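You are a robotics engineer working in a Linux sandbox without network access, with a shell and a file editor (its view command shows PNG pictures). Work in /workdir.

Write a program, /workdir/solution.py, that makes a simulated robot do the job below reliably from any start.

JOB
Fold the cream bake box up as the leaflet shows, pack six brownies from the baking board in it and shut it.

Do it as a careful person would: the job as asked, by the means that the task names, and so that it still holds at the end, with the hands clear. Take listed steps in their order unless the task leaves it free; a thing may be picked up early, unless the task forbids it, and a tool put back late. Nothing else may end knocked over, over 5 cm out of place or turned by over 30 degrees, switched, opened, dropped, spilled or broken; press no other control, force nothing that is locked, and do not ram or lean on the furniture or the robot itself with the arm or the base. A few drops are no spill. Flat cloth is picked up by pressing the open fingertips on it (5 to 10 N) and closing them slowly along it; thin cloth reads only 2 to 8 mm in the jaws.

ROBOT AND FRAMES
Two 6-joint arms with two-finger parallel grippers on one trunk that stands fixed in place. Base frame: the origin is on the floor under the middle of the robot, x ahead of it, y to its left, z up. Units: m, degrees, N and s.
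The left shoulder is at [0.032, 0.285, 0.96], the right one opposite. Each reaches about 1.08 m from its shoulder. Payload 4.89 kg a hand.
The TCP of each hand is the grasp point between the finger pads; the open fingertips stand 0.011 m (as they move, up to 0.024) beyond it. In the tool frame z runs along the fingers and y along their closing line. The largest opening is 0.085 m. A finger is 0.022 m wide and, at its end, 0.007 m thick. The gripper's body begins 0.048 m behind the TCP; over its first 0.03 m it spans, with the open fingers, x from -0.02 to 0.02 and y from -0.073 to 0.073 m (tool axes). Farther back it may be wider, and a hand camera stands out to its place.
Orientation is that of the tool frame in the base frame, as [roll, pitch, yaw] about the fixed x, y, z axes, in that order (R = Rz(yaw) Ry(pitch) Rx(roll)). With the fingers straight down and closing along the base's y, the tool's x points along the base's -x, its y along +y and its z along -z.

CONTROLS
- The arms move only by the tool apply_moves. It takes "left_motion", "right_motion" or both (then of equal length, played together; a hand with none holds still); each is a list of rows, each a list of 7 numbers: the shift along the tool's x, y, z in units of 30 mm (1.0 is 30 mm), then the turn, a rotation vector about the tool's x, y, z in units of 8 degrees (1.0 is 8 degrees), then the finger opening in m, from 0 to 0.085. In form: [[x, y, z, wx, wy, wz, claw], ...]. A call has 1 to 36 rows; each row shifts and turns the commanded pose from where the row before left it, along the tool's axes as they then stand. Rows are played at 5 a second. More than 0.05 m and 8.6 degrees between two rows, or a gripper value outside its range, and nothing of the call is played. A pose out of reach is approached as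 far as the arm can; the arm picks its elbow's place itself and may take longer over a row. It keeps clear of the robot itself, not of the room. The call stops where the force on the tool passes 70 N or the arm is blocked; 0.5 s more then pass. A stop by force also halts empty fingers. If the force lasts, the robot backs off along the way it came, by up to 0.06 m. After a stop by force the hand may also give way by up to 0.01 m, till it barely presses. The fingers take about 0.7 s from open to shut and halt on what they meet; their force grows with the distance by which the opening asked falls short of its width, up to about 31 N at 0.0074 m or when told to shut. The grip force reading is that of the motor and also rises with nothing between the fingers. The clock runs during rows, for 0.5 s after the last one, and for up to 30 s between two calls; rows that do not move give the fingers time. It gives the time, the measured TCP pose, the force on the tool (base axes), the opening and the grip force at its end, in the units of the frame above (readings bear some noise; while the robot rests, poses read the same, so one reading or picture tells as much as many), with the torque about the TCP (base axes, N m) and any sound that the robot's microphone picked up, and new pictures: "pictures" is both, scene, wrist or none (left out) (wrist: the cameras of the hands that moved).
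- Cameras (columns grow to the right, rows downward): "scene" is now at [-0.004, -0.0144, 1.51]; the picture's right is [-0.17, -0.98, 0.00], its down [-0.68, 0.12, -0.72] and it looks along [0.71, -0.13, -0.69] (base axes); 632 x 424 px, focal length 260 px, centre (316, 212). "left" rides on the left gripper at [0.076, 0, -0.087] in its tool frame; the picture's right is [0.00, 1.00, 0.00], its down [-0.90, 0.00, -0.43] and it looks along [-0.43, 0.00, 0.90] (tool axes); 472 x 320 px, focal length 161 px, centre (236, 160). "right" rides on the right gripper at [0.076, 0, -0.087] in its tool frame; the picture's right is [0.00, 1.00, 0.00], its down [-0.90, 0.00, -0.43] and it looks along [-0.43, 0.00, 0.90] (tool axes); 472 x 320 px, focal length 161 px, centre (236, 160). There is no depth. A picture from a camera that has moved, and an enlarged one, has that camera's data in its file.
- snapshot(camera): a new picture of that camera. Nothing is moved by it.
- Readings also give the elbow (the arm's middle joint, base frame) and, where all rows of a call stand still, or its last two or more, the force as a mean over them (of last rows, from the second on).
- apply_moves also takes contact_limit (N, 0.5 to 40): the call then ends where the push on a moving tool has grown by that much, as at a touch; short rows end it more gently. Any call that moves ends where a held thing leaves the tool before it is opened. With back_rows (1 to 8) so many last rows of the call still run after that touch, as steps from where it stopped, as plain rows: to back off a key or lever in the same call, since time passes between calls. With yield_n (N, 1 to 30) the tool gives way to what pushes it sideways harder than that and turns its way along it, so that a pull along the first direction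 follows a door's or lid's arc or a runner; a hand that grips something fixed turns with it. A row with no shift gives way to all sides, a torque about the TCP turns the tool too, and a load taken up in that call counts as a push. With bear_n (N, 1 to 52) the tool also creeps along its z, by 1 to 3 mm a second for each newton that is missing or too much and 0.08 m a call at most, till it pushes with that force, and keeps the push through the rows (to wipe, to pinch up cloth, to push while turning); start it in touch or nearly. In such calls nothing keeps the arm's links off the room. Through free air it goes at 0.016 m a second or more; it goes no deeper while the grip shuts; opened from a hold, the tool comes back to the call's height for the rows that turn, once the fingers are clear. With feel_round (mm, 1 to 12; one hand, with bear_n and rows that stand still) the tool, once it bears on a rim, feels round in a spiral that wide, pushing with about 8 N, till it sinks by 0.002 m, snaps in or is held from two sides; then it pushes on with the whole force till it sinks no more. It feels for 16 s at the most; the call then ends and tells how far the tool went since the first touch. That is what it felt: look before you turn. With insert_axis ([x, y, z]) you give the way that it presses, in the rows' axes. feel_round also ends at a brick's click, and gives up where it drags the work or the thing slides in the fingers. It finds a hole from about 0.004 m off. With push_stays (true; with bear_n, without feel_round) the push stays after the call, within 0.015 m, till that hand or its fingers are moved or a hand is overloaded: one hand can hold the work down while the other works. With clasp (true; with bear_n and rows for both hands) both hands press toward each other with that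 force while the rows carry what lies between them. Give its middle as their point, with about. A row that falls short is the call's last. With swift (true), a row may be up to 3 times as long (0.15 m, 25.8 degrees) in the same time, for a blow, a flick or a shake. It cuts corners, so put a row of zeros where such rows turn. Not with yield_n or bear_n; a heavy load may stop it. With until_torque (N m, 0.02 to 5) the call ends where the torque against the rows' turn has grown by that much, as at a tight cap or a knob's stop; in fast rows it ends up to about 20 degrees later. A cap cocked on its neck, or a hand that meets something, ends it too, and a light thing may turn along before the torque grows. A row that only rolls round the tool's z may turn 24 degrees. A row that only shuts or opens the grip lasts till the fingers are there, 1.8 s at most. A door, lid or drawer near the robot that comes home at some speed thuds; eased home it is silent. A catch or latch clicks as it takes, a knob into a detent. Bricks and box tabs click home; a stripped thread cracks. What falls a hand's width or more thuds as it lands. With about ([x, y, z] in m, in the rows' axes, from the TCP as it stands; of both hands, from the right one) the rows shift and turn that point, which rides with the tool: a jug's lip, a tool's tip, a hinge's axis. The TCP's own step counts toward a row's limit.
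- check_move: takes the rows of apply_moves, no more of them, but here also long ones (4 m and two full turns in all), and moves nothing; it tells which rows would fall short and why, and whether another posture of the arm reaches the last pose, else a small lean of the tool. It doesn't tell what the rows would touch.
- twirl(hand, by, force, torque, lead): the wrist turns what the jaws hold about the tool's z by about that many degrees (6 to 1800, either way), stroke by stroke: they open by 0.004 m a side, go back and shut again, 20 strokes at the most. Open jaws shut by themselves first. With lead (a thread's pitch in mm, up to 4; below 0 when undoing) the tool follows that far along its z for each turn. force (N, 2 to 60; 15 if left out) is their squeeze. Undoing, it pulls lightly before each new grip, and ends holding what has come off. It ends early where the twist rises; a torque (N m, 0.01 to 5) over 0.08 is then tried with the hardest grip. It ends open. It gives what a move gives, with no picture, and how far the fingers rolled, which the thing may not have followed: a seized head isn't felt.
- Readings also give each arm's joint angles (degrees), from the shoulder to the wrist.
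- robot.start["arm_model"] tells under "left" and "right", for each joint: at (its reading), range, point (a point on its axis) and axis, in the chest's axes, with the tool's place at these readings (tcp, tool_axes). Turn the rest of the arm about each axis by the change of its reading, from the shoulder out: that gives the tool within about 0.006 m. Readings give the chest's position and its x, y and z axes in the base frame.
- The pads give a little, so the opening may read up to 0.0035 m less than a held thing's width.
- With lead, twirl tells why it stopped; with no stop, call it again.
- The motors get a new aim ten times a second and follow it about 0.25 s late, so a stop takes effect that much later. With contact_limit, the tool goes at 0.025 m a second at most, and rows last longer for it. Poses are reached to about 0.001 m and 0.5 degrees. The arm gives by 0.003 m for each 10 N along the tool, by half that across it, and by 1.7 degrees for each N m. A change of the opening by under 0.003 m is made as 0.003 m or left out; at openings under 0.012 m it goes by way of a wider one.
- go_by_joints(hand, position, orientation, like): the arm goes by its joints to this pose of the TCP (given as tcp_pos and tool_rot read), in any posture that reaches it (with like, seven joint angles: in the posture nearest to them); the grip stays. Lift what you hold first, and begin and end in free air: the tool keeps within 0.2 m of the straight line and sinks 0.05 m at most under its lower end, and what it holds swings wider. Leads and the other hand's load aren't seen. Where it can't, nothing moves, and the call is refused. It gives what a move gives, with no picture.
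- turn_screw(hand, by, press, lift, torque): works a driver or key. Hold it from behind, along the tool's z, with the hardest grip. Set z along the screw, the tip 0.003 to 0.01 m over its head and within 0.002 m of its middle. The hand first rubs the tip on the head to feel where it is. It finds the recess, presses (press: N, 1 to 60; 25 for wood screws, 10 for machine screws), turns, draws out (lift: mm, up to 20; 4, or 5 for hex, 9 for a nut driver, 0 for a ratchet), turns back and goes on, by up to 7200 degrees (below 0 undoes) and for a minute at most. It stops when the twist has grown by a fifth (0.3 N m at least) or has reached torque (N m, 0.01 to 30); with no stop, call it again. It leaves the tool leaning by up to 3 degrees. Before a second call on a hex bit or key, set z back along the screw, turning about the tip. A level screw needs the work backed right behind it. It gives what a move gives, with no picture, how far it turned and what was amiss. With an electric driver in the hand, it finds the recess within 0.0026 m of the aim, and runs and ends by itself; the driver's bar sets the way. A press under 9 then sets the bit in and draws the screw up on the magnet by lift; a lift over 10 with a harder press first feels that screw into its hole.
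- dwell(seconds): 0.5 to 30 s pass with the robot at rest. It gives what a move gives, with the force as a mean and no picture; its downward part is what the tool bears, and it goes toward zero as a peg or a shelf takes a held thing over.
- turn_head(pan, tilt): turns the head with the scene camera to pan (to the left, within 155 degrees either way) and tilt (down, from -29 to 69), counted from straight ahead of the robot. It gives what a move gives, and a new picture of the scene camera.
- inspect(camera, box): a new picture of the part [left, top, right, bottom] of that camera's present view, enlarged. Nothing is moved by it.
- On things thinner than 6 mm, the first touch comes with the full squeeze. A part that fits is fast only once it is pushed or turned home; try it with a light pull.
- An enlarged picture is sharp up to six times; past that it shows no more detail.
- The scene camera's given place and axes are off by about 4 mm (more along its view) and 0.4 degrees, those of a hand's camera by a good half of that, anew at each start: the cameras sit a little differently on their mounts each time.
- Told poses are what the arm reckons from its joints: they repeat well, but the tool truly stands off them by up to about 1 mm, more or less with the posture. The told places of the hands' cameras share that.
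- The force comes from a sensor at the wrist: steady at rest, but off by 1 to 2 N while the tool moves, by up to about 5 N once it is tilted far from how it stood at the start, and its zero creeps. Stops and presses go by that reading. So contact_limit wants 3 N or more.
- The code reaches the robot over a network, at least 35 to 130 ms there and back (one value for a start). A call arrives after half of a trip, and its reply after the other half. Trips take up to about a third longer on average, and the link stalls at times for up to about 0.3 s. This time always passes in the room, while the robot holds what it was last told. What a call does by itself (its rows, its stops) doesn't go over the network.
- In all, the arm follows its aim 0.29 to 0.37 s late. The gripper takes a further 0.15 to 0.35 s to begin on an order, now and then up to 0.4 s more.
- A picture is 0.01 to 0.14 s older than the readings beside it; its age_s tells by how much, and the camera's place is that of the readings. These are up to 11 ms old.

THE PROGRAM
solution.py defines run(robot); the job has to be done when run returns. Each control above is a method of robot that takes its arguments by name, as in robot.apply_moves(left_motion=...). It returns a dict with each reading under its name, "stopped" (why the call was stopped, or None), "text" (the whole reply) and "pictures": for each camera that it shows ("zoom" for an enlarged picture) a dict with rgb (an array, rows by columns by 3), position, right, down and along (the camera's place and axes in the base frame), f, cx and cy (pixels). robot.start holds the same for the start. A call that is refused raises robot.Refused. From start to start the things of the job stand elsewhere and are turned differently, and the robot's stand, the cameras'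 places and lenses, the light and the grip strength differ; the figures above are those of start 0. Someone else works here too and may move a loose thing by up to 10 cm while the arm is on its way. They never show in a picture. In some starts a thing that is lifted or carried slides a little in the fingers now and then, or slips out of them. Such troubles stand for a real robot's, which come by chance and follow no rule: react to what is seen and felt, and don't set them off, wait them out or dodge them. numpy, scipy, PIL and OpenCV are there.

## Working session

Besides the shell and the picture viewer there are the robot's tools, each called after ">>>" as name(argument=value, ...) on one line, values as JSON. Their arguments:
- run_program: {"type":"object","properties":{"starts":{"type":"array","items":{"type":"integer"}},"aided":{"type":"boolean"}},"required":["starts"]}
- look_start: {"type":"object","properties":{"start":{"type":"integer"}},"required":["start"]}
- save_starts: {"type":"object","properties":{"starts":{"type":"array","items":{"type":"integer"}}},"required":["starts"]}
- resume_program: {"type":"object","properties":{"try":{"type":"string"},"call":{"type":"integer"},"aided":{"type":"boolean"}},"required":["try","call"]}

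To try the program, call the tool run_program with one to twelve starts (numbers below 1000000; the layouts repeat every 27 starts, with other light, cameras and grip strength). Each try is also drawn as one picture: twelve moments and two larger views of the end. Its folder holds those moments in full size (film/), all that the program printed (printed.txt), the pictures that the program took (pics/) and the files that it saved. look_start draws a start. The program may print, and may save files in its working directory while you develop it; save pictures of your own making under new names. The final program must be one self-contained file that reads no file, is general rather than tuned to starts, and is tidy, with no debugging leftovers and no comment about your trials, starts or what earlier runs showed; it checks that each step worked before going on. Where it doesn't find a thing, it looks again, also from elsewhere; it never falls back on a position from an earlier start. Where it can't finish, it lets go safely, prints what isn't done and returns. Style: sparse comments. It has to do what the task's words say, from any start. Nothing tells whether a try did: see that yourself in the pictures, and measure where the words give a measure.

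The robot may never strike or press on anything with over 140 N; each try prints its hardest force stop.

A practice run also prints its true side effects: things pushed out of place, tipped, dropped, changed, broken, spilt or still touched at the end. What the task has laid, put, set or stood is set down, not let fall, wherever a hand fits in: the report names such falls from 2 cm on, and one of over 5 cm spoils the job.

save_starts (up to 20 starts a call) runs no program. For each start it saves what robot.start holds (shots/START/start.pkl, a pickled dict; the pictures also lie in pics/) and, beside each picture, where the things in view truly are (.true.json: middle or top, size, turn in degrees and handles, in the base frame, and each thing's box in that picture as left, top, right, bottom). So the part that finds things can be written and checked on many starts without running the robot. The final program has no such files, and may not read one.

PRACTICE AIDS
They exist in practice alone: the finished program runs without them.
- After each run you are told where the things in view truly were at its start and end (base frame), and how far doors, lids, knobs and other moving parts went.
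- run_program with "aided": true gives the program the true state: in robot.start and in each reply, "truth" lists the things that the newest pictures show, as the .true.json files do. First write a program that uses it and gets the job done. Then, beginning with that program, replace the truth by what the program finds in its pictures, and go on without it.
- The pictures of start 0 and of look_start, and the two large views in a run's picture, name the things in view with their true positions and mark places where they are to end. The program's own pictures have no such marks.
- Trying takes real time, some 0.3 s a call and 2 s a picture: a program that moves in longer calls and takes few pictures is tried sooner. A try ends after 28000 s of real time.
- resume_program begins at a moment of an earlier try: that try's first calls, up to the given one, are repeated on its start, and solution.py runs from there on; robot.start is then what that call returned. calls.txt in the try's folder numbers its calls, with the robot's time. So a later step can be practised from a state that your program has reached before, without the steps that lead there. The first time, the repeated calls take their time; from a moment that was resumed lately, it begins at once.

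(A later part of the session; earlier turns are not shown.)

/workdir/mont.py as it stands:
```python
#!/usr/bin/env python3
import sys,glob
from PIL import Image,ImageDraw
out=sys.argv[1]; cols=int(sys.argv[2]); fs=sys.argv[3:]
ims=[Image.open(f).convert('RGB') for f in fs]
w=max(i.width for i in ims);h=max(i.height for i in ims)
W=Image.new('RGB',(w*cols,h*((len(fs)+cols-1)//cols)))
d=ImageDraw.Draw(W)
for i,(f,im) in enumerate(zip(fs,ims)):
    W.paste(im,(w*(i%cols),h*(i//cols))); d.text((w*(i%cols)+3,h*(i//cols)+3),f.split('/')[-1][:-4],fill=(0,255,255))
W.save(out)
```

View /workdir/pics/m2.png

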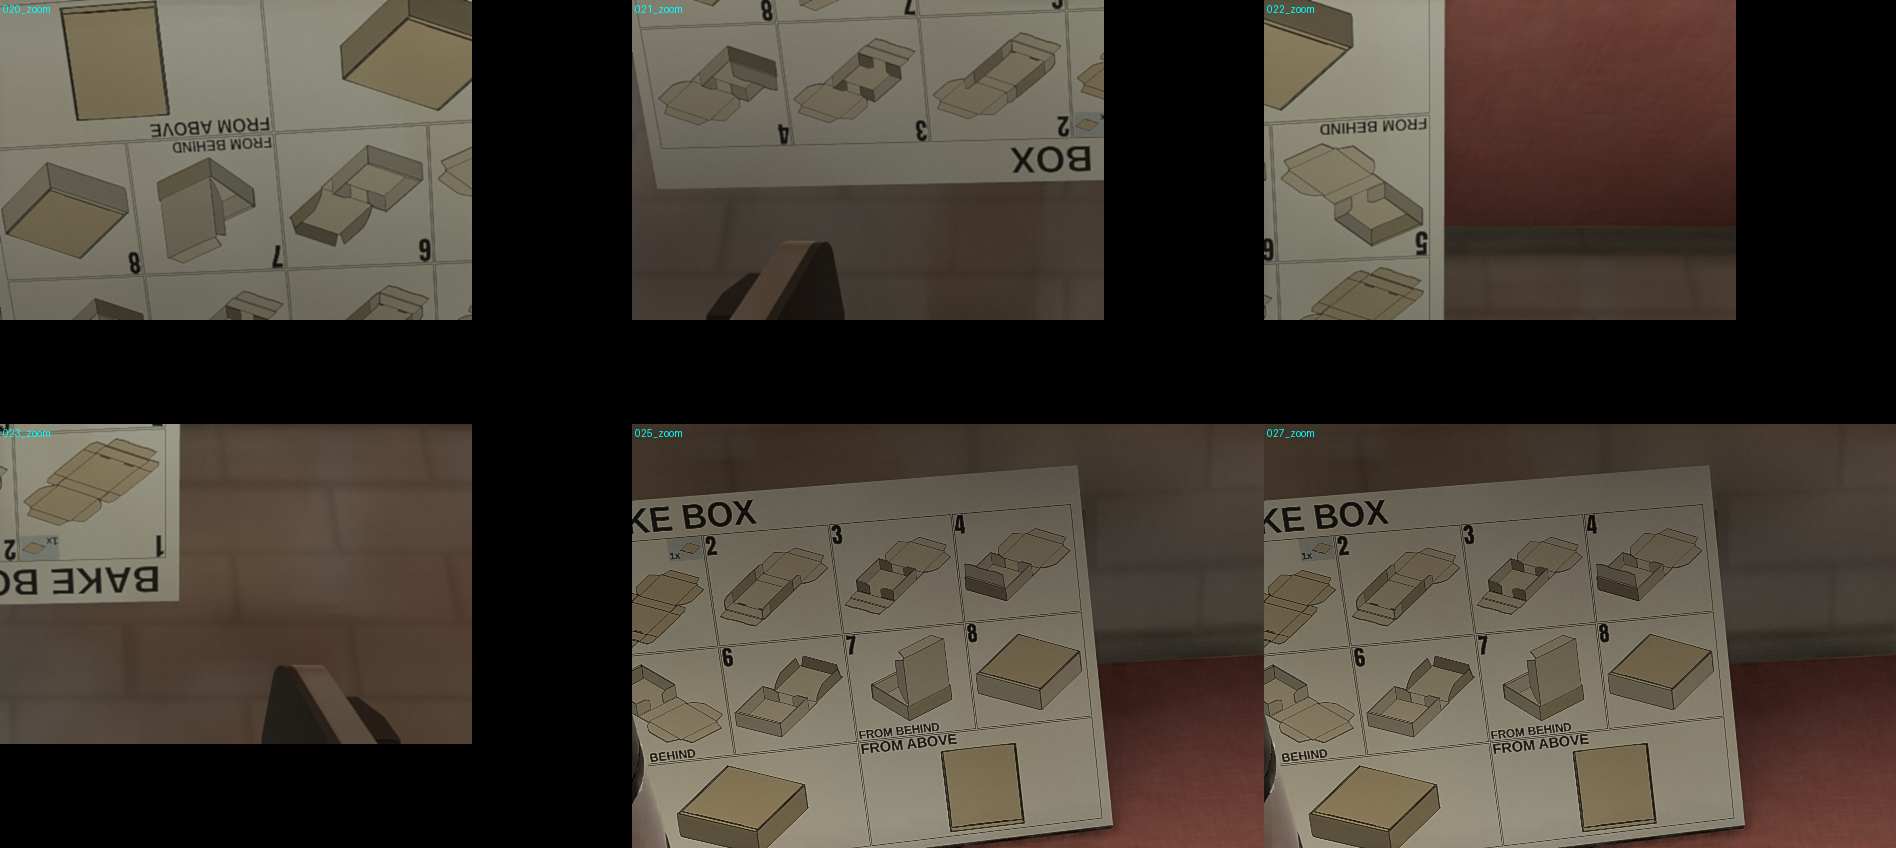

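View /workdir/pics/ortho.png

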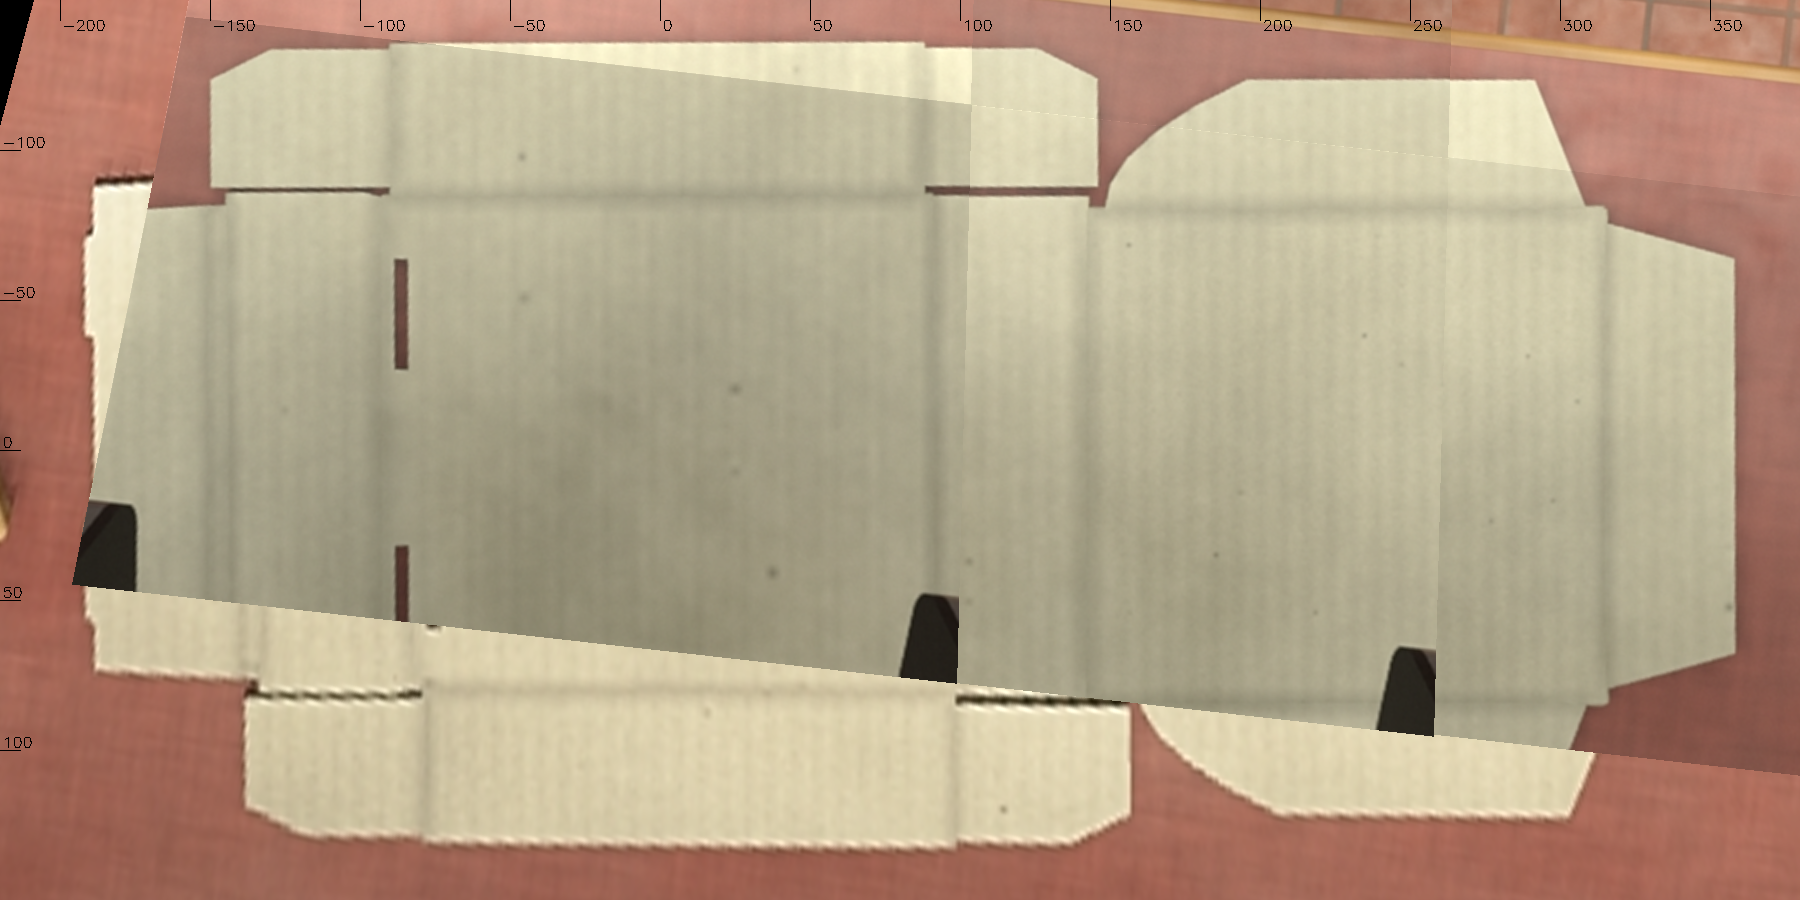

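```bash
cd /workdir
cat > lib.py <<'E'
import numpy as np, cv2
from scipy.spatial.transform import Rotation as Rot
A=lambda *v: np.array(v,float)
UP=A(0,0,1)
def unit(v): v=np.asarray(v,float); return v/np.linalg.norm(v)
def Rof(rpy): return Rot.from_euler('xyz', rpy, degrees=True).as_matrix()
def rot(axis,deg): return Rot.from_rotvec(unit(axis)*np.radians(deg)).as_matrix()
def RX(a): return rot((1,0,0),a)
def RY(a): return rot((0,1,0),a)
def RZ(a): return rot((0,0,1),a)
DOWN=np.diag([-1.,1,-1])
sin=lambda a: np.sin(np.radians(a)); cos=lambda a: np.cos(np.radians(a))
def reach(g): return 11+np.sqrt(57.5**2-(g/2-5.5)**2)-44
class Pose:
    def __init__(s,p,R,g): s.p=np.asarray(p,float); s.R=R; s.g=float(g)
    def __add__(s,v): return Pose(s.p+np.asarray(v,float),s.R,s.g)
    def grip(s,g): return Pose(s.p,s.R,g)
class Frame:
    def __init__(s,x,y,yaw,z=740.): s.o=A(x,y,z); s.yaw=yaw; s.R=RZ(yaw)
    def pt(s,p): return s.o+np.asarray(p,float)@s.R.T
    def inv(s,p): return (np.asarray(p,float)-s.o)@s.R
    def tip(s,p,R,g=0,off=(0,0,0)):
        R=s.R@R
        return Pose(s.pt(p)-R@(A(0,0,reach(g))+off),R,g)
def between(a,b,step=40,ang=8,n=None):
    rv=Rot.from_matrix(a.R.T@b.R).as_rotvec()
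    n=n or max(1,int(np.ceil(max(np.linalg.norm(b.p-a.p)/step,np.degrees(np.linalg.norm(rv))/ang)-1e-6)))
    return [Pose(a.p+(b.p-a.p)*i/n,a.R@Rot.from_rotvec(rv*i/n).as_matrix(),b.g) for i in range(1,n+1)]
class Bot:
    def __init__(s,robot):
        s.robot=robot; s.r=robot.start; s.cmd={}
        for h in('left','right'): s.cmd[h]=s.pose(h); s.cmd[h].g=min(85,max(0,s.cmd[h].g)) if s.cmd[h].g>1.5 else 0
    def pose(s,h): return Pose(A(*s.r[h+'_tcp_pos'])*1000,Rof(s.r[h+'_tool_rot']),s.r[h+'_finger_gap']*1000)
    def force(s,h): return A(*s.r[h+'_wrist_force'])
    def sync(s,h): s.cmd[h]=s.pose(h).grip(s.cmd[h].g)
    def rows(s,h,path):
        out=[];a=s.cmd[h]
        for b in path:
            out.append([float(v) for v in(*(a.R.T@(b.p-a.p)/30),*(Rot.from_matrix(a.R.T@b.R).as_rotvec(degrees=True)/8),b.g/1000)]); a=b
        return out
    def go(s,left=None,right=None,step=40,ang=8,**kw):
        paths={}
        for h,w in(('left',left),('right',right)):
            if w is None: continue
            a=s.cmd[h]; paths[h]=[]
            for b in([w] if isinstance(w,Pose) else w): paths[h]+=between(a,b,step,ang); a=b
        n=max(map(len,paths.values()))
        for h in paths: paths[h]+=[paths[h][-1]]*(n-len(paths[h]))
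        for i in range(0,n,36):
            k=dict(kw)
            if i+36<n: k.pop('pictures',None)
            s.r=s.robot.apply_moves(**{h+'_motion':s.rows(h,p[i:i+36]) for h,p in paths.items()},**k)
            for h,p in paths.items(): s.cmd[h]=p[i:i+36][-1]
            extra=[l for l in s.r['text'].split('\n') if not l.startswith(('time_s','left_','right_','chest','head'))]
            if extra: print('   !',' | '.join(extra)[:400])
            if s.r['stopped']:
                for h in paths: s.sync(h)
                break
        return s.r
    def log(s,tag,F):
        o=f"{tag} t={s.r['time_s']:.0f}"
        for h in('left','right'):
            q=s.pose(h); tip=q.p+q.R[:,2]*reach(q.g)
            o+=f" | {h[0]} tip{F.inv(tip).round(1)} err{((q.p-s.cmd[h].p)@F.R).round(1)} F{(s.force(h)@F.R).round(1)} g{q.g:.1f}/{s.r[h+'_grasp_force']}"
        print(o)
np.set_printoptions(suppress=True,linewidth=200)
def project(c,P):
    d=np.asarray(P)/1000-np.array(c['position']); z=d@np.array(c['along'])
    return np.stack([c['cx']+c['f']*(d@np.array(c['right']))/z, c['cy']+c['f']*(d@np.array(c['down']))/z],-1)
def angles(r):
    return ' '.join((''.join(w[0] for w in t['name'][15:].split())+f"={t['now']:.0f}") if 'now' in t else f"box{t['centre']},{t['yaw']},{t['tilt']}" for t in r.get('truth',[]) if 'now' in t or t['name']=='cream bake box')
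def true_frame(r):
    T={t['name'][15:]:t for t in r['truth'] if t['name'].startswith('cream')}
    M={'left side':(-86.5,0),'right side':(86.5,0),'back wall':(0,91.5),'front wall':(0,-91.5)}
    if abs(T.get('back wall',{}).get('now',9))<2:
        M['lid']=(0,142.7)
        if abs(T.get('lid',{}).get('now',0))<2: M.update({'lid flap':(0,315.3),'left lid wing':(-82.1,229.5),'right lid wing':(82.1,229.5)})
    a=[M[k] for k in M if k in T]; b=[T[k]['pivot'][:2] for k in M if k in T]
    if '' in T: a.append((0,0)); b.append(T['']['centre'][:2])
    a=np.array(a)@[1,1j]; b=np.array(b)@[1000,1000j]
    w=np.sum((b-b.mean())*np.conj(a-a.mean())); w/=abs(w); o=b.mean()-w*a.mean()
    return Frame(o.real,o.imag,np.degrees(np.angle(w)))
SCENE={}
def peek(bot,P,tag='',w=60):
    if not SCENE:
        SCENE.update(bot.robot.start.get('pictures',{}).get('scene') or bot.robot.snapshot(camera='scene')['pictures']['scene'])
    u,v=project(SCENE,P)
    r=bot.robot.inspect(camera='scene',box=[int(u-w),int(v-w*2/3),int(u+w),int(v+w*2/3)])
    print('  peek',tag,angles(r)); return r
E
cat > e1.py <<'E'
def run(robot):
    b=Bot(robot); F=true_frame(robot.start); print(F.o,F.yaw)
    Rr=RX(35)@RZ(90)@DOWN
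    Rl=RY(-25)@RX(0)@RZ(-90)@DOWN
    b.go(right=F.tip((0,-50,60),Rr,40),left=F.tip((-150,40,80),Rl,0)); b.log('above',F)
    b.go(right=F.tip((0,-50,20),Rr,40),left=F.tip((-150,40,15),Rl,0)); b.log('above',F)
    b.go(right=F.tip((0,-50,0),Rr,40),step=2,contact_limit=4); b.log('touch r',F)
    b.go(right=b.cmd['right']+(0,0,-3)); b.log('press r',F)
    b.go(right=b.cmd['right']); b.log('stay r',F)
    b.go(left=F.tip((-150,40,-5),Rl,0),step=1.5,contact_limit=3); b.log('touch l',F)
    peek(b,F.pt((0,0,40)))
    b.go(left=F.tip((-150,40,40),Rl,30)); b.log('up l',F)
    # lower finger's inner face as a ramp
    s=np.sign((Rl[:,1])[2])*-1
    off=(0,s*15,0)
    b.go(left=F.tip((-146,40,10),Rl,30,off)); b.log('l',F)
    b.go(left=F.tip((-146,40,-3),Rl,30,off),step=1,contact_limit=3); b.log('touch l',F)
    b.go(left=F.tip((-150,40,30),Rl,30));
    Rl=RZ(-90)@DOWN
    b.go(left=F.tip((-146,40,6),Rl,30,off)); b.log('l',F)
    b.go(left=F.tip((-146,40,-4),Rl,30,off),step=1,contact_limit=3,pictures='wrist'); b.log('touch l card',F)
    b.go(left=F.tip((-155,40,20),Rl,0));
    b.go(left=F.tip((-155,40,5),Rl,0));
    b.go(left=F.tip((-155,40,-4),Rl,0),step=1,contact_limit=3,pictures='wrist'); b.log('touch l table',F)
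    q=b.pose('left'); z0=F.inv(q.p+q.R[:,2]*reach(0))[2]+0.5
    b.go(left=F.tip((-152,40,z0),Rl,0)); b.log('l',F)
    b.go(left=F.tip((-140,40,z0),Rl,0),step=1,contact_limit=3); b.log('edge',F)
    q=b.pose('left'); x0=F.inv(q.p+q.R[:,2]*reach(0))[0]+0.7
    for a in (3,6,10,20,30,45,60,75,90):
        b.go(left=F.tip((x0+51.5*(1-cos(a))+a*0.02,40,z0+49*sin(a)-max(a-20,0)*0.1),Rl,0),step=2); b.log(f'arc {a}',F)
        if a in(10,30,60,90): peek(b,F.pt((0,0,40)))
    b.go(left=F.tip((-160,40,60),Rl,0),step=10); b.log('away',F)
    peek(b,F.pt((0,0,40)))
    robot.dwell(seconds=10)
    peek(b,F.pt((0,0,40)))
E
cat > mk.sh <<'E'
#!/bin/sh
cat lib.py "$@" > solution.py; python3 -m py_compile solution.py
E
cat > last.sh <<'E'
#!/bin/bash
# last.sh [cols] [glob]: print and montage of last run
D=$(ls -d runs/* | tail -1); echo $D; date; cat $D/printed.txt | cut -c1-${W:-260}
F=$(ls $D/pics/*.png | grep -v '/000_' | grep -E "${2:-.}" | tail -${N:-9}); [ -n "$F" ] && python3 mont.py pics/m.png ${1:-3} $F
E
chmod +x mk.sh last.sh; ./mk.sh e1.py
```

```text
(no output)
```

>>> run_program(starts=[2], aided=true)

```text
start 2: the program ran to its end; ended at 61 s after 35 calls; force stops 0; side effects: bake box is still touched; picture: runs/005_start2/film.png
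truly, at the start (base frame, m): cream bake box middle [0.767, 0.048, 0.741], turned -14.0 degrees; brownie middle [0.909, -0.24, 0.761], turned 155.0 degrees; cream bake box inside top [0.768, 0.05, 0.743], turned -14.0 degrees; brownie middle [0.874, -0.315, 0.761], turned 155.0 degrees; brownie middle [0.77, -0.359, 0.761], turned 158.0 degrees; brownie middle [0.839, -0.39, 0.761], turned 155.0 degrees; brownie middle [0.805, -0.283, 0.761], turned 153.0 degrees; brownie middle [0.839, -0.208, 0.761], turned 151.0 degrees; cream bake box left side middle [0.659, 0.075, 0.741], turned to 0.0 degrees (shut 90.0, open 0.0); cream bake box left back ear middle [0.687, 0.189, 0.741], turned to 0.0 degrees (shut 90.0, open 0.0); cream bake box back wall middle [0.796, 0.162, 0.741], turned to -0.0 degrees (shut 90.0, open 0.0); cream bake box left front ear middle [0.63, -0.039, 0.741], turned to -0.0 degrees (shut 90.0, open 0.0); cream bake box left lid wing middle [0.725, 0.299, 0.741], turned to 0.0 degrees (shut 90.0, open 0.0); cream bake box lid middle [0.823, 0.271, 0.741], turned to 0.0 degrees (shut 90.0, open 0.0); cream bake box front wall middle [0.739, -0.065, 0.741], turned to -0.0 degrees (shut 90.0, open 0.0); cream bake box wall top middle [0.732, -0.093, 0.741], turned to -0.0 degrees (shut 90.0, open 0.0)
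truly, at the end (base frame, m): cream bake box middle [0.768, 0.048, 0.742], turned -14.0 degrees; cream bake box inside top [0.768, 0.05, 0.743], turned -14.0 degrees; cream bake box front wall middle [0.74, -0.065, 0.742], turned to 0.0 degrees (shut 90.0, open 0.0); cream bake box wall top middle [0.733, -0.093, 0.742], turned to -0.0 degrees (shut 90.0, open 0.0); cream bake box left side middle [0.659, 0.076, 0.741], turned to -0.0 degrees (shut 90.0, open 0.0); cream bake box inner wall middle [0.726, -0.121, 0.742], turned to -0.0 degrees (shut 90.0, open 0.0); cream bake box left back ear middle [0.688, 0.189, 0.742], turned to 0.0 degrees (shut 90.0, open 0.0); cream bake box left front ear middle [0.631, -0.039, 0.742], turned to 0.0 degrees (shut 90.0, open 0.0); cream bake box right front ear middle [0.848, -0.093, 0.742], turned to 0.0 degrees (shut 90.0, open 0.0); cream bake box right side middle [0.877, 0.021, 0.741], turned to -0.0 degrees (shut 90.0, open 0.0); cream bake box back wall middle [0.796, 0.162, 0.741], turned to -0.0 degrees (shut 90.0, open 0.0); cream bake box right back ear middle [0.905, 0.135, 0.742], turned to 0.0 degrees (shut 90.0, open 0.0); cream bake box left lid wing middle [0.725, 0.299, 0.741], turned to 0.0 degrees (shut 90.0, open 0.0); cream bake box lid middle [0.823, 0.271, 0.741], turned to 0.0 degrees (shut 90.0, open 0.0); baking board middle [0.839, -0.299, 0.745], turned 155.0 degrees; cream bake box lid flap middle [0.849, 0.375, 0.741], turned to 0.0 degrees (shut 90.0, open 0.0)
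truly, parts that move: cream bake box left side turns from 90 (shut) to 0 (open) degrees: 0 at the start, 0 to 0 on the way, -0 at the end; cream bake box left back ear turns from 90 (shut) to 0 (open) degrees: 0 at the start, 0 to 0 on the way, 0 at the end; cream bake box back wall turns from 90 (shut) to 0 (open) degrees: -0 at the start, -0 to -0 on the way, -0 at the end; cream bake box left front ear turns from 90 (shut) to 0 (open) degrees: -0 at the start, -0 to -0 on the way, 0 at the end; cream bake box left lid wing turns from 90 (shut) to 0 (open) degrees: 0 at the start, 0 to 0 on the way, 0 at the end; cream bake box lid turns from 90 (shut) to 0 (open) degrees: 0 at the start, 0 to 0 on the way, 0 at the end; cream bake box front wall turns from 90 (shut) to 0 (open) degrees: -0 at the start, -0 to -0 on the way, 0 at the end; cream bake box wall top turns from 90 (shut) to 0 (open) degrees: -0 at the start, -0 to -0 on the way, -0 at the end
    3.7] err[-0.1  0.1 -1.4] F[ 0.  -0.1  0. ] g0.0/28.8 | r tip[  0.4 -50.5   9. ] err[ 0.  -0.2  3.1] F[0.2 2.2 0.6] g40.4/0.0
   ! left joints allow a turn about the tool's z of: [80.0, -260.0]
arc 10 t=35 | l tip[-140.9   40.3    7.4] err[-0.9  0.1 -1.1] F[ 0.  -0.1 -0.1] g0.0/28.9 | r tip[  0.4 -50.5   9. ] err[ 0.  -0.2  3.1] F[-0.3  1.9  0.8] g40.4/0.1
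  peek  box[0.768, 0.048, 0.742],-14.0,0 ls=-0 fw=0 wt=-0 lbe=0 iw=-0 lfe=0 rfe=0 rs=0
   ! left joints allow a turn about the tool's z of: [80.0, -260.0]
arc 20 t=37 | l tip[-138.    40.    16.1] err[-0.6 -0.1 -0.7] F[-0.1  0.2 -0.8] g0.0/28.7 | r tip[  0.4 -50.5   9. ] err[ 0.  -0.2  3.1] F[0.2 1.7 0.8] g40.4/0.1
   ! left joints allow a turn about the tool's z of: [80.0, -260.0]
arc 30 t=39 | l tip[-134.4   39.9   22.6] err[-0.9 -0.3 -0.9] F[ 0.1 -0.2 -0.5] g0.0/28.7 | r tip[  0.4 -50.5   9.1] err[ 0.  -0.2  3.2] F[0.1 1.9 0.5] g40.4/0.0
  peek  box[0.768, 0.048, 0.742],-14.0,0 fw=0 ls=-0 wt=-0 lbe=0 iw=-0 lfe=0 rfe=0 rs=0
   ! left joints allow a turn about the tool's z of: [80.0, -260.0]
arc 45 t=41 | l tip[-126.1   40.4   30.7] err[-1.1  0.2 -1.4] F[ 0.1 -0.3 -0.7] g0.0/29.4 | r tip[  0.4 -50.5   9. ] err[ 0.  -0.2  3.1] F[0.2 1.8 0.9] g40.4/0.1
   ! left joints allow a turn about the tool's z of: [80.0, -260.0]
arc 60 t=43 | l tip[-114.9   39.7   37. ] err[-0.9 -0.4 -1.4] F[ 0.1 -0.1 -0.3] g0.0/28.9 | r tip[  0.4 -50.5   9. ] err[ 0.  -0.2  3.1] F[-0.2  2.1  0.9] g40.4/0.1
  peek  box[0.768, 0.048, 0.742],-14.0,0 fw=0 ls=-0 wt=-0 lbe=0 iw=-0 lfe=0 rfe=0 rs=0
   ! left joints allow a turn about the tool's z of: [80.0, -260.0]
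arc 75 t=46 | l tip[-101.8   39.9   40.5] err[-0.5 -0.3 -1.3] F[-0.3 -0.4 -0.6] g0.0/29.0 | r tip[  0.4 -50.5   9. ] err[ 0.  -0.2  3.1] F[0.2 2.5 0.7] g40.4/0.2
   ! left joints allow a turn about the tool's z of: [80.0, -260.0]
arc 90 t=48 | l tip[-88.4  40.   40.2] err[-0.8 -0.2 -1.8] F[ 0.3  0.5 -0.1] g0.0/28.9 | r tip[  0.4 -50.5   9. ] err[ 0.  -0.2  3.1] F[-0.2  2.4  0.6] g40.4/0.1
  peek  box[0.768, 0.048, 0.742],-14.0,0 fw=0 ls=-0 wt=-0 lbe=0 iw=-0 lfe=0 rfe=0 rs=0
   ! left joints allow a turn about the tool's z of: [80.0, -260.0]
away t=50 | l tip[-160.4   39.5   59.2] err[-0.4 -0.7 -0.8] F[ 0.2 -0.4 -0.7] g0.0/28.9 | r tip[  0.4 -50.5   9.1] err[ 0.  -0.2  3.2] F[-0.1  2.   0.7] g40.4/0.1
  peek  box[0.768, 0.048, 0.742],-14.0,0 fw=0 wt=-0 ls=-0 iw=-0 lbe=0 lfe=0 rfe=0 rs=-0
  peek  box[0.768, 0.048, 0.742],-14.0,0 fw=0 wt=-0 ls=-0 iw=-0 lbe=0 lfe=0 rfe=0 rs=-0
```

```bash
cd /workdir; bash last.sh
```

```text
runs/005_start2
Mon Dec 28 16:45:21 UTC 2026
[767.22697859  48.17229796 740.        ] -14.026607183088801
   ! left joints allow a turn about the tool's z of: [80.0, -260.0] | right joints allow a turn about the tool's z of: [230.0, -110.0]
above t=4 | l tip[-149.8   40.1   80.3] err[0.1 0.1 0.2] F[-0.3 -1.5  0.6] g0.0/28.6 | r tip[  0.1 -50.3  60.1] err[ 0.1 -0.3  0.1] F[-0.2  1.5  0.2] g40.4/0.1
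   ! left joints allow a turn about the tool's z of: [80.0, -260.0] | right joints allow a turn about the tool's z of: [230.0, -110.0]
above t=5 | l tip[-149.9   39.8   15.6] err[ 0.1 -0.2  0.5] F[-0.1 -1.7  0.1] g0.0/28.5 | r tip[  0.2 -50.2  20.1] err[ 0.2 -0.2  0.1] F[-0.5  1.9  0.3] g40.4/0.0
   ! right joints allow a turn about the tool's z of: [230.0, -110.0] | stopped in row 9 (right hand): the force on the tool changed by as much as was asked; the commanded pose now lies on the row's line, as far along as the tool got
touch r t=7 | l tip[-149.6   40.    15.4] err[ 0.4 -0.   0.3] F[-0.1 -2.1  0. ] g0.0/28.3 | r tip[  0.3 -50.3   8.9] err[0. 0. 0.] F[-0.3  2.3  1.3] g40.4/0.3
   ! right joints allow a turn about the tool's z of: [230.0, -110.0]
press r t=8 | l tip[-149.7   39.9   15.4] err[ 0.3 -0.1  0.3] F[-0.2 -2.1  0.2] g0.0/27.8 | r tip[  0.4 -50.3   8.9] err[ 0.  -0.1  2.9] F[-1.2  1.8  6. ] g40.4/0.2
   ! right joints allow a turn about the tool's z of: [230.0, -110.0]
stay r t=9 | l tip[-149.7   39.9   15.4] err[ 0.3 -0.1  0.3] F[-0.  -2.   0.5] g0.0/28.1 | r tip[  0.4 -50.3   8.8] err[ 0.  -0.1  2.8] F[-1.3  1.9  6.4] g40.4/0.3
   ! left joints allow a turn about the tool's z of: [80.0, -260.0] | stopped in row 12 (left hand): the force on the tool changed by as much as was asked; the commanded pose now lies on the row's line, as far along as the tool got
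touch l t=12 | l tip[-149.8   39.9    1.4] err[0. 0. 0.] F[-0.1 -1.6  0.8] g0.0/28.4 | r tip[  0.3 -50.3   8.9] err[0. 0. 3.] F[-0.3  2.4  1.2] g40.4/0.6
  peek  box[0.767, 0.048, 0.741],-14.0,0 fw=0 ls=0 wt=-0 lbe=0 iw=-0 rfe=0 lfe=0 rs=0
   ! left joints allow a turn about the tool's z of: [80.0, -260.0]
up l t=14 | l tip[-149.8   40.1   40.2] err[0.1 0.1 0.2] F[ 0.3 -1.9 -0.2] g30.0/0.1 | r tip[  0.4 -50.5   9. ] err[ 0.  -0.2  3.1] F[-0.4  2.   1.2] g40.4/0.5
   ! left joints allow a turn about the tool's z of: [80.0, -260.0]
l t=15 | l tip[-132.4   40.5   17. ] err[-0.1  0.5  0.7] F[-0.7 -1.9  0.4] g30.0/0.0 | r tip[  0.3 -50.2   9. ] err[-0.   0.1  3.1] F[-0.4  2.2  0.7] g40.4/0.0
   ! left joints allow a turn about the tool's z of: [80.0, -260.0] | stopped in row 12 (left hand): the force on the tool changed by as much as was asked; the commanded pose now lies on the row's line, as far along as the tool got
touch l t=18 | l tip[-132.4   40.5    8.5] err[0. 0. 0.] F[-0.4 -1.7  0.4] g30.0/0.0 | r tip[  0.4 -50.4   9. ] err[ 0.  -0.1  3.1] F[-0.6  2.4  1.5] g40.4/0.1
   ! left joints allow a turn about the tool's z of: [80.0, -260.0]
   ! left joints allow a turn about the tool's z of: [80.0, -260.0]
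l t=21 | l tip[-131.2   39.3    5.6] err[-0.2 -0.7 -0.4] F[-0.1  0.2 -0.5] g30.0/0.0 | r tip[  0.4 -50.4   9. ] err[ 0.  -0.1  3.1] F[-0.2  2.4  1.3] g40.4/0.4
   ! left joints allow a turn about the tool's z of: [80.0, -260.0] | stopped in row 6 (left hand): the force on the tool changed by as much as was asked; the commanded pose now lies on the row's line, as far along as the tool got
touch l card t=23 | l tip[-131.    39.1    2.9] err[0. 0. 0.] F[0.5 0.1 0.4] g30.0/0.1 | r tip[  0.4 -50.4   9. ] err[ 0.  -0.1  3.1] F[-0.   2.2  1.1] g40.4/0.1
   ! left joints allow a turn about the tool's z of: [80.0, -260.0]
   ! left joints allow a turn about the tool's z of: [80.0, -260.0]
   ! left joints allow a turn about the tool's z of: [80.0, -260.0] | stopped in row 7 (left hand): the force on the tool changed by as much as was asked; the commanded pose now lies on the row's line, as far along as the tool got
touch l table t=28 | l tip[-154.8   40.4   -0.5] err[0. 0. 0.] F[ 0.9 -0.2  0.3] g0.0/28.9 | r tip[  0.4 -50.4   9. ] err[ 0.  -0.1  3.1] F[0.4 1.4 1.2] g40.4/0.0
   ! left joints allow a turn about the tool's z of: [80.0, -260.0]
l t=29 | l tip[-152.    39.7   -0.2] err[ 0.1 -0.3 -0.2] F[ 0.  -0.1 -0.6] g0.0/28.8 | r tip[  0.4 -50.4   9. ] err[ 0.  -0.1  3.1] F[0.3 1.7 1.5] g40.4/0.1
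   ! left joints allow a turn about the tool's z of: [80.0, -260.0] | stopped in row 12 (left hand): the force on the tool changed by as much as was asked; the commanded pose now lies on the row's line, as far along as the tool got
edge t=32 | l tip[-141.6   40.2    1.5] err[0. 0. 0.] F[1.1 0.2 2.4] g0.0/28.7 | r tip[  0.3 -50.5   9. ] err[-0.  -0.2  3.1] F[-0.2  2.   1.1] g40.4/0.1
   ! left joints allow a turn about the tool's z of: [80.0, -260.0]
arc 3 t=33 | l tip[-141.8   40.2    1.8] err[-1.   0.1 -0.8] F[-0.3 -0.5  0.6] g0.0/28.9 | r tip[  0.4 -50.5   9. ] err[ 0.  -0.2  3.1] F[0.2 2.1 0.7] g40.4/0.0
   ! left joints allow a turn about the tool's z of: [80.0, -260.0]
arc 6 t=34 | l tip[-140.7   40.3    3.7] err[-0.1  0.1 -1.4] F[ 0.  -0.1  0. ] g0.0/28.8 | r tip[  0.4 -50.5   9. ] err[ 0.  -0.2  3.1] F[0.2 2.2 0.6] g40.4/0.0
   ! left joints allow a turn about the tool's z of: [80.0, -260.0]
arc 10 t=35 | l tip[-140.9   40.3    7.4] err[-0.9  0.1 -1.1] F[ 0.  -0.1 -0.1] g0.0/28.9 | r tip[  0.4 -50.5   9. ] err[ 0.  -0.2  3.1] F[-0.3  1.9  0.8] g40.4/0.1
  peek  box[0.768, 0.048, 0.742],-14.0,0 ls=-0 fw=0 wt=-0 lbe=0 iw=-0 lfe=0 rfe=0 rs=0
   ! left joints allow a turn about the tool's z of: [80.0, -260.0]
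arc 20 t=37 | l tip[-138.    40.    16.1] err[-0.6 -0.1 -0.7] F[-0.1  0.2 -0.8] g0.0/28.7 | r tip[  0.4 -50.5   9. ] err[ 0.  -0.2  3.1] F[0.2 1.7 0.8] g40.4/0.1
   ! left joints allow a turn about the tool's z of: [80.0, -260.0]
arc 30 t=39 | l tip[-134.4   39.9   22.6] err[-0.9 -0.3 -0.9] F[ 0.1 -0.2 -0.5] g0.0/28.7 | r tip[  0.4 -50.5   9.1] err[ 0.  -0.2  3.2] F[0.1 1.9 0.5] g40.4/0.0
  peek  box[0.768, 0.048, 0.742],-14.0,0 fw=0 ls=-0 wt=-0 lbe=0 iw=-0 lfe=0 rfe=0 rs=0
   ! left joints allow a turn about the tool's z of: [80.0, -260.0]
arc 45 t=41 | l tip[-126.1   40.4   30.7] err[-1.1  0.2 -1.4] F[ 0.1 -0.3 -0.7] g0.0/29.4 | r tip[  0.4 -50.5   9. ] err[ 0.  -0.2  3.1] F[0.2 1.8 0.9] g40.4/0.1
   ! left joints allow a turn about the tool's z of: [80.0, -260.0]
arc 60 t=43 | l tip[-114.9   39.7   37. ] err[-0.9 -0.4 -1.4] F[ 0.1 -0.1 -0.3] g0.0/28.9 | r tip[  0.4 -50.5   9. ] err[ 0.  -0.2  3.1] F[-0.2  2.1  0.9] g40.4/0.1
  peek  box[0.768, 0.048, 0.742],-14.0,0 fw=0 ls=-0 wt=-0 lbe=0 iw=-0 lfe=0 rfe=0 rs=0
   ! left joints allow a turn about the tool's z of: [80.0, -260.0]
arc 75 t=46 | l tip[-101.8   39.9   40.5] err[-0.5 -0.3 -1.3] F[-0.3 -0.4 -0.6] g0.0/29.0 | r tip[  0.4 -50.5   9. ] err[ 0.  -0.2  3.1] F[0.2 2.5 0.7] g40.4/0.2
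   ! left joints allow a turn about the tool's z of: [80.0, -260.0]
arc 90 t=48 | l tip[-88.4  40.   40.2] err[-0.8 -0.2 -1.8] F[ 0.3  0.5 -0.1] g0.0/28.9 | r tip[  0.4 -50.5   9. ] err[ 0.  -0.2  3.1] F[-0.2  2.4  0.6] g40.4/0.1
  peek  box[0.768, 0.048, 0.742],-14.0,0 fw=0 ls=-0 wt=-0 lbe=0 iw=-0 lfe=0 rfe=0 rs=0
   ! left joints allow a turn about the tool's z of: [80.0, -260.0]
away t=50 | l tip[-160.4   39.5   59.2] err[-0.4 -0.7 -0.8] F[ 0.2 -0.4 -0.7] g0.0/28.9 | r tip[  0.4 -50.5   9.1] err[ 0.  -0.2  3.2] F[-0.1  2.   0.7] g40.4/0.1
  peek  box[0.768, 0.048, 0.742],-14.0,0 fw=0 wt=-0 ls=-0 iw=-0 lbe=0 lfe=0 rfe=0 rs=-0
  peek  box[0.768, 0.048, 0.742],-14.0,0 fw=0 wt=-0 ls=-0 iw=-0 lbe=0 lfe=0 rfe=0 rs=-0
```

View /workdir/pics/m.png

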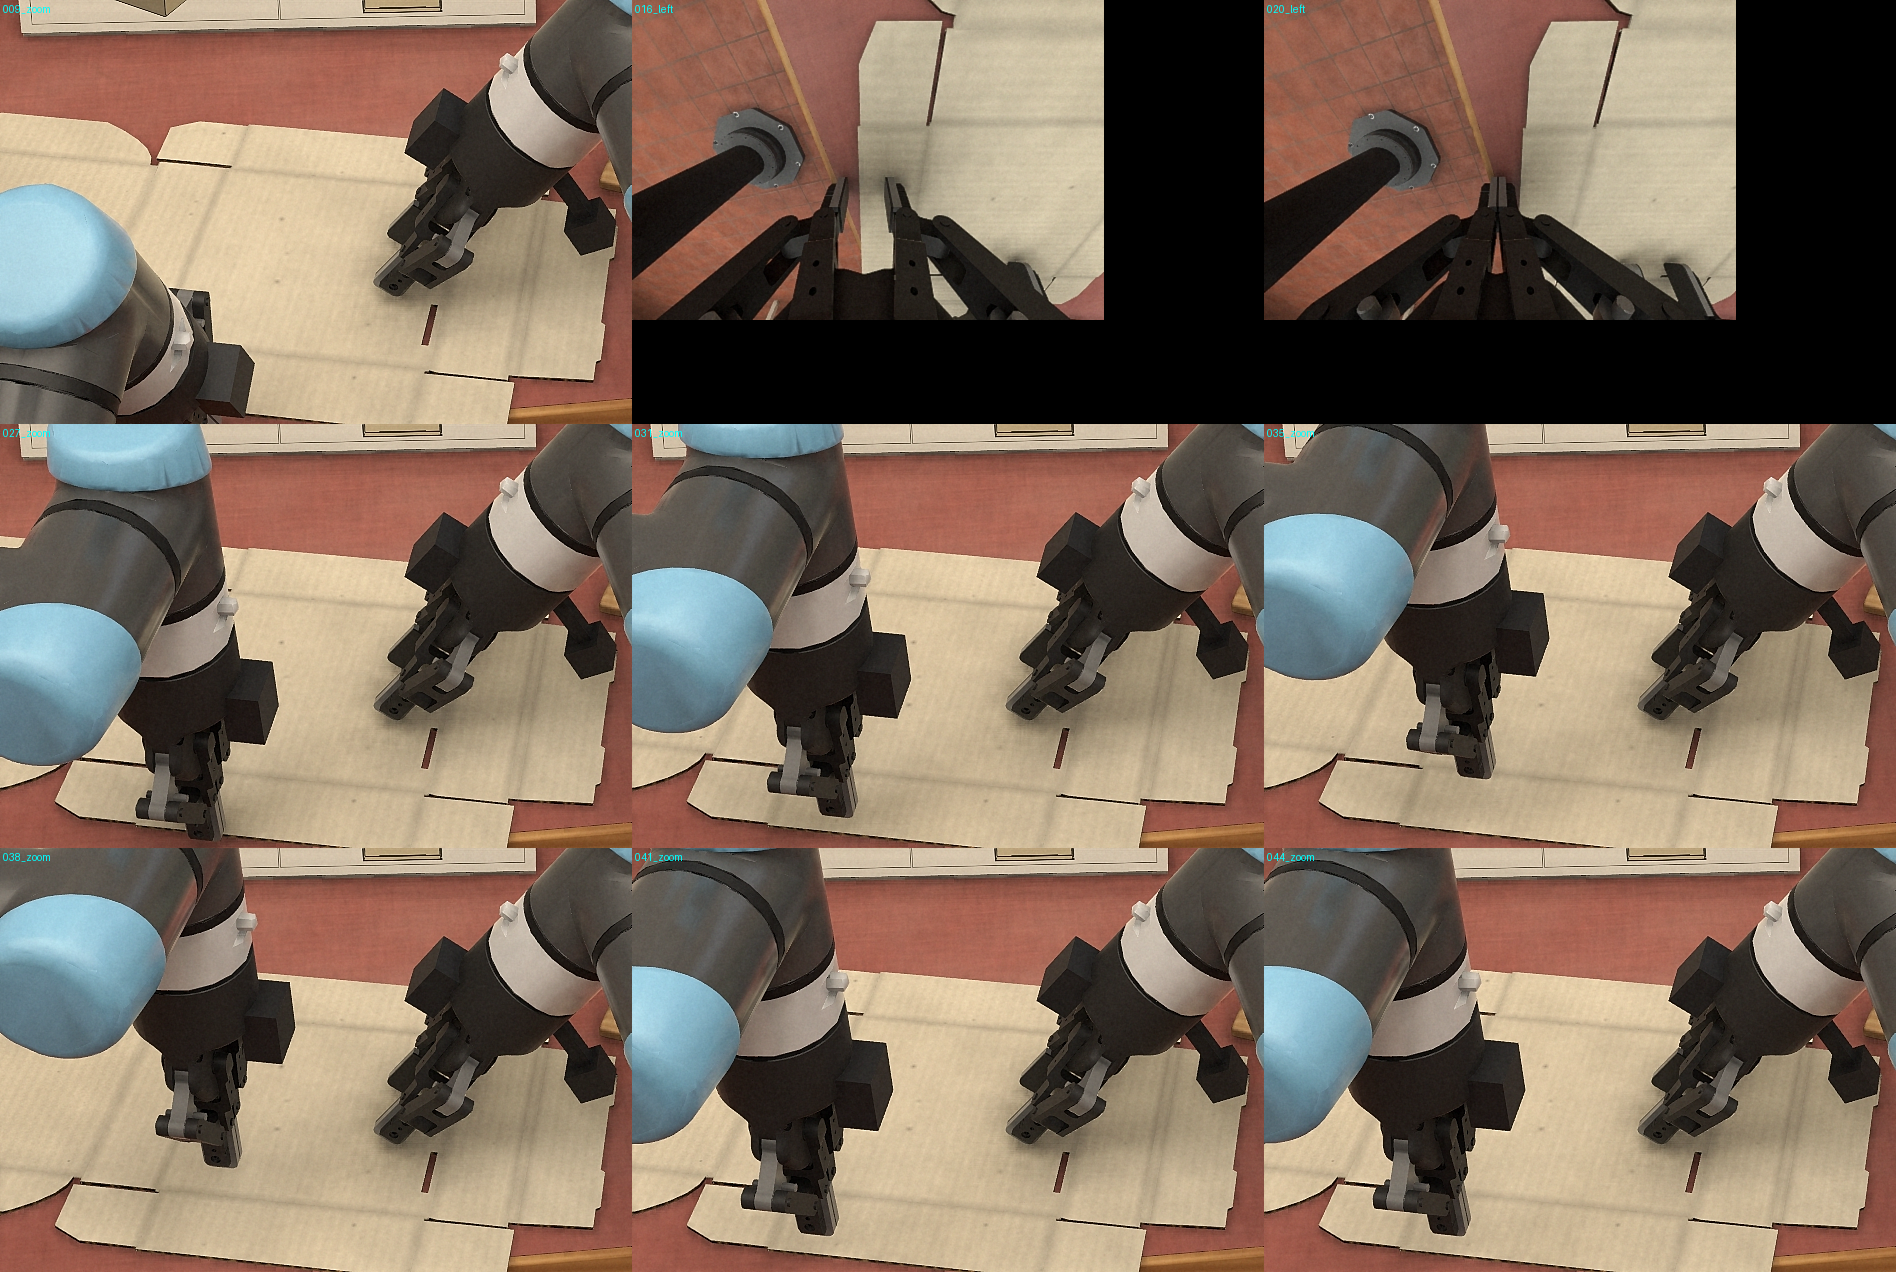

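```bash
cd /workdir; python3 - <<'E'
s=open('lib.py').read()
s=s.replace("UP=A(0,0,1)\n","""UP=A(0,0,1)
import builtins,time
T0=time.time()
def print(*a):
    with open('log.txt','a') as f: builtins.print(*a,file=f)
""")
s=s.replace("('time_s','left_','right_','chest','head')","('time_s','left_','right_','chest','head','left joints','right joints')").replace("' | '.join(extra)[:400]","' | '.join(extra).replace('the force on the tool changed by as much as was asked; the commanded pose now lies on the row\\'s line, as far along as the tool got','touch')[:300]")
s=s.replace("""    def log(s,tag,F):
        o=f"{tag} t={s.r['time_s']:.0f}"
        for h in('left','right'):
""","""    def tip(s,h,F):
        q=s.pose(h); return F.inv(q.p+q.R[:,2]*reach(q.g))
    def log(s,tag,F,hs='lr'):
        o=f"{tag} t={s.r['time_s']:.0f}"
        for h in('left','right'):
            if h[0] not in hs: continue
""").replace("        print(o)\n","        print(' '.join(o.split()))\n")
open('lib.py','w').write(s)
E
cat > last.sh <<'E'
#!/bin/bash
D=${D:-$(ls -d runs/* | tail -1)}; echo $D; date; cat $(find $D -name log.txt) | cut -c1-${W:-300}
F=$(ls $D/pics/*.png | grep -v '/000_' | grep -E "${2:-.}" | tail -${N:-6}); [ -n "$F" ] && python3 mont.py pics/m.png ${1:-3} $F
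E
sed -i 's/^W.save(out)/import os\nm=int(os.environ.get("MW",1400))\nif W.width>m: W=W.resize((m,W.height*m\/\/W.width),Image.LANCZOS)\nW.save(out)/' mont.py
cat > e2.py <<'E'
def run(robot):
    b=Bot(robot); F=true_frame(robot.start)
    Rr=RX(35)@RZ(90)@DOWN
    Rl=RY(-5)@RZ(-90)@DOWN; g=80; off=(0,-g/2,0)
    L=lambda x,z,a=0: F.tip((x,60,z),RY(-a)@Rl,g,off)
    b.go(right=F.tip((0,-50,16),Rr,40),left=L(-143,8)); b.log('above',F)
    b.go(right=[b.cmd['right']]*3,bear_n=15,push_stays=True); b.log('press r',F)
    b.go(left=L(-143,-3),step=1.5,contact_limit=3); b.log('touch l',F)
    q=b.pose('left'); e=F.inv(q.p+q.R@(A(0,0,reach(g))+off)); print(e); z0=e[2]+0.3
    for x in (-139,-137.5,-136.5):
        b.go(left=L(x,z0),step=1.5); b.log(f'x {x}',F)
    robot.inspect(camera='left',box=[110,130,230,220])
    for a in (4,10,20,30):
        b.go(left=L(-86.5-49.8*cos(a),z0+50*sin(a)),step=2); b.log(f'arc {a}',F)
        if a in(10,30): peek(b,F.pt((0,0,40)))
    print(time.time()-T0)
E
sh mk.sh e2.py
```

```text
(no output)
```

>>> run_program(starts=[2], aided=true)

```text
start 2: the program ran to its end; ended at 18 s after 13 calls; force stops 0; side effects: bake box is still touched; picture: runs/006_start2/film.png
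truly, at the start (base frame, m): cream bake box middle [0.767, 0.048, 0.741], turned -14.0 degrees; brownie middle [0.909, -0.24, 0.761], turned 155.0 degrees; cream bake box inside top [0.768, 0.05, 0.743], turned -14.0 degrees; brownie middle [0.874, -0.315, 0.761], turned 155.0 degrees; brownie middle [0.77, -0.359, 0.761], turned 158.0 degrees; brownie middle [0.839, -0.39, 0.761], turned 155.0 degrees; brownie middle [0.805, -0.283, 0.761], turned 153.0 degrees; brownie middle [0.839, -0.208, 0.761], turned 151.0 degrees; cream bake box left side middle [0.659, 0.075, 0.741], turned to 0.0 degrees (shut 90.0, open 0.0); cream bake box left back ear middle [0.687, 0.189, 0.741], turned to 0.0 degrees (shut 90.0, open 0.0); cream bake box back wall middle [0.796, 0.162, 0.741], turned to -0.0 degrees (shut 90.0, open 0.0); cream bake box left front ear middle [0.63, -0.039, 0.741], turned to -0.0 degrees (shut 90.0, open 0.0); cream bake box left lid wing middle [0.725, 0.299, 0.741], turned to 0.0 degrees (shut 90.0, open 0.0); cream bake box lid middle [0.823, 0.271, 0.741], turned to 0.0 degrees (shut 90.0, open 0.0); cream bake box front wall middle [0.739, -0.065, 0.741], turned to -0.0 degrees (shut 90.0, open 0.0); cream bake box wall top middle [0.732, -0.093, 0.741], turned to -0.0 degrees (shut 90.0, open 0.0)
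truly, at the end (base frame, m): cream bake box middle [0.769, 0.053, 0.741], turned -14.0 degrees; brownie middle [0.909, -0.24, 0.761], turned 155.0 degrees; cream bake box inside top [0.77, 0.055, 0.743], turned -14.0 degrees; brownie middle [0.874, -0.315, 0.761], turned 155.0 degrees; brownie middle [0.77, -0.359, 0.761], turned 158.0 degrees; brownie middle [0.839, -0.39, 0.761], turned 155.0 degrees; brownie middle [0.805, -0.283, 0.761], turned 153.0 degrees; brownie middle [0.839, -0.208, 0.761], turned 151.0 degrees; cream bake box front wall middle [0.741, -0.061, 0.742], turned to 0.0 degrees (shut 90.0, open 0.0); cream bake box left side middle [0.661, 0.08, 0.742], turned to 0.0 degrees (shut 90.0, open 0.0); cream bake box left back ear middle [0.689, 0.193, 0.742], turned to 0.0 degrees (shut 90.0, open 0.0); cream bake box wall top middle [0.734, -0.089, 0.742], turned to -0.0 degrees (shut 90.0, open 0.0); cream bake box back wall middle [0.798, 0.167, 0.742], turned to 0.0 degrees (shut 90.0, open 0.0); cream bake box inner wall middle [0.727, -0.116, 0.742], turned to -0.0 degrees (shut 90.0, open 0.0); cream bake box right side middle [0.878, 0.026, 0.742], turned to 0.0 degrees (shut 90.0, open 0.0); cream bake box right front ear middle [0.85, -0.088, 0.742], turned to 0.0 degrees (shut 90.0, open 0.0)
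truly, parts that move: cream bake box left side turns from 90 (shut) to 0 (open) degrees: 0 at the start, 0 to 0 on the way, 0 at the end; cream bake box left back ear turns from 90 (shut) to 0 (open) degrees: 0 at the start, 0 to 0 on the way, 0 at the end; cream bake box back wall turns from 90 (shut) to 0 (open) degrees: -0 at the start, -0 to -0 on the way, 0 at the end; cream bake box left front ear turns from 90 (shut) to 0 (open) degrees: -0 at the start, -0 to -0 on the way, 0 at the end; cream bake box left lid wing turns from 90 (shut) to 0 (open) degrees: 0 at the start, 0 to 0 on the way, 0 at the end; cream bake box lid turns from 90 (shut) to 0 (open) degrees: 0 at the start, 0 to 0 on the way, 0 at the end; cream bake box front wall turns from 90 (shut) to 0 (open) degrees: -0 at the start, -0 to -0 on the way, 0 at the end; cream bake box wall top turns from 90 (shut) to 0 (open) degrees: -0 at the start, -0 to -0 on the way, -0 at the end
```

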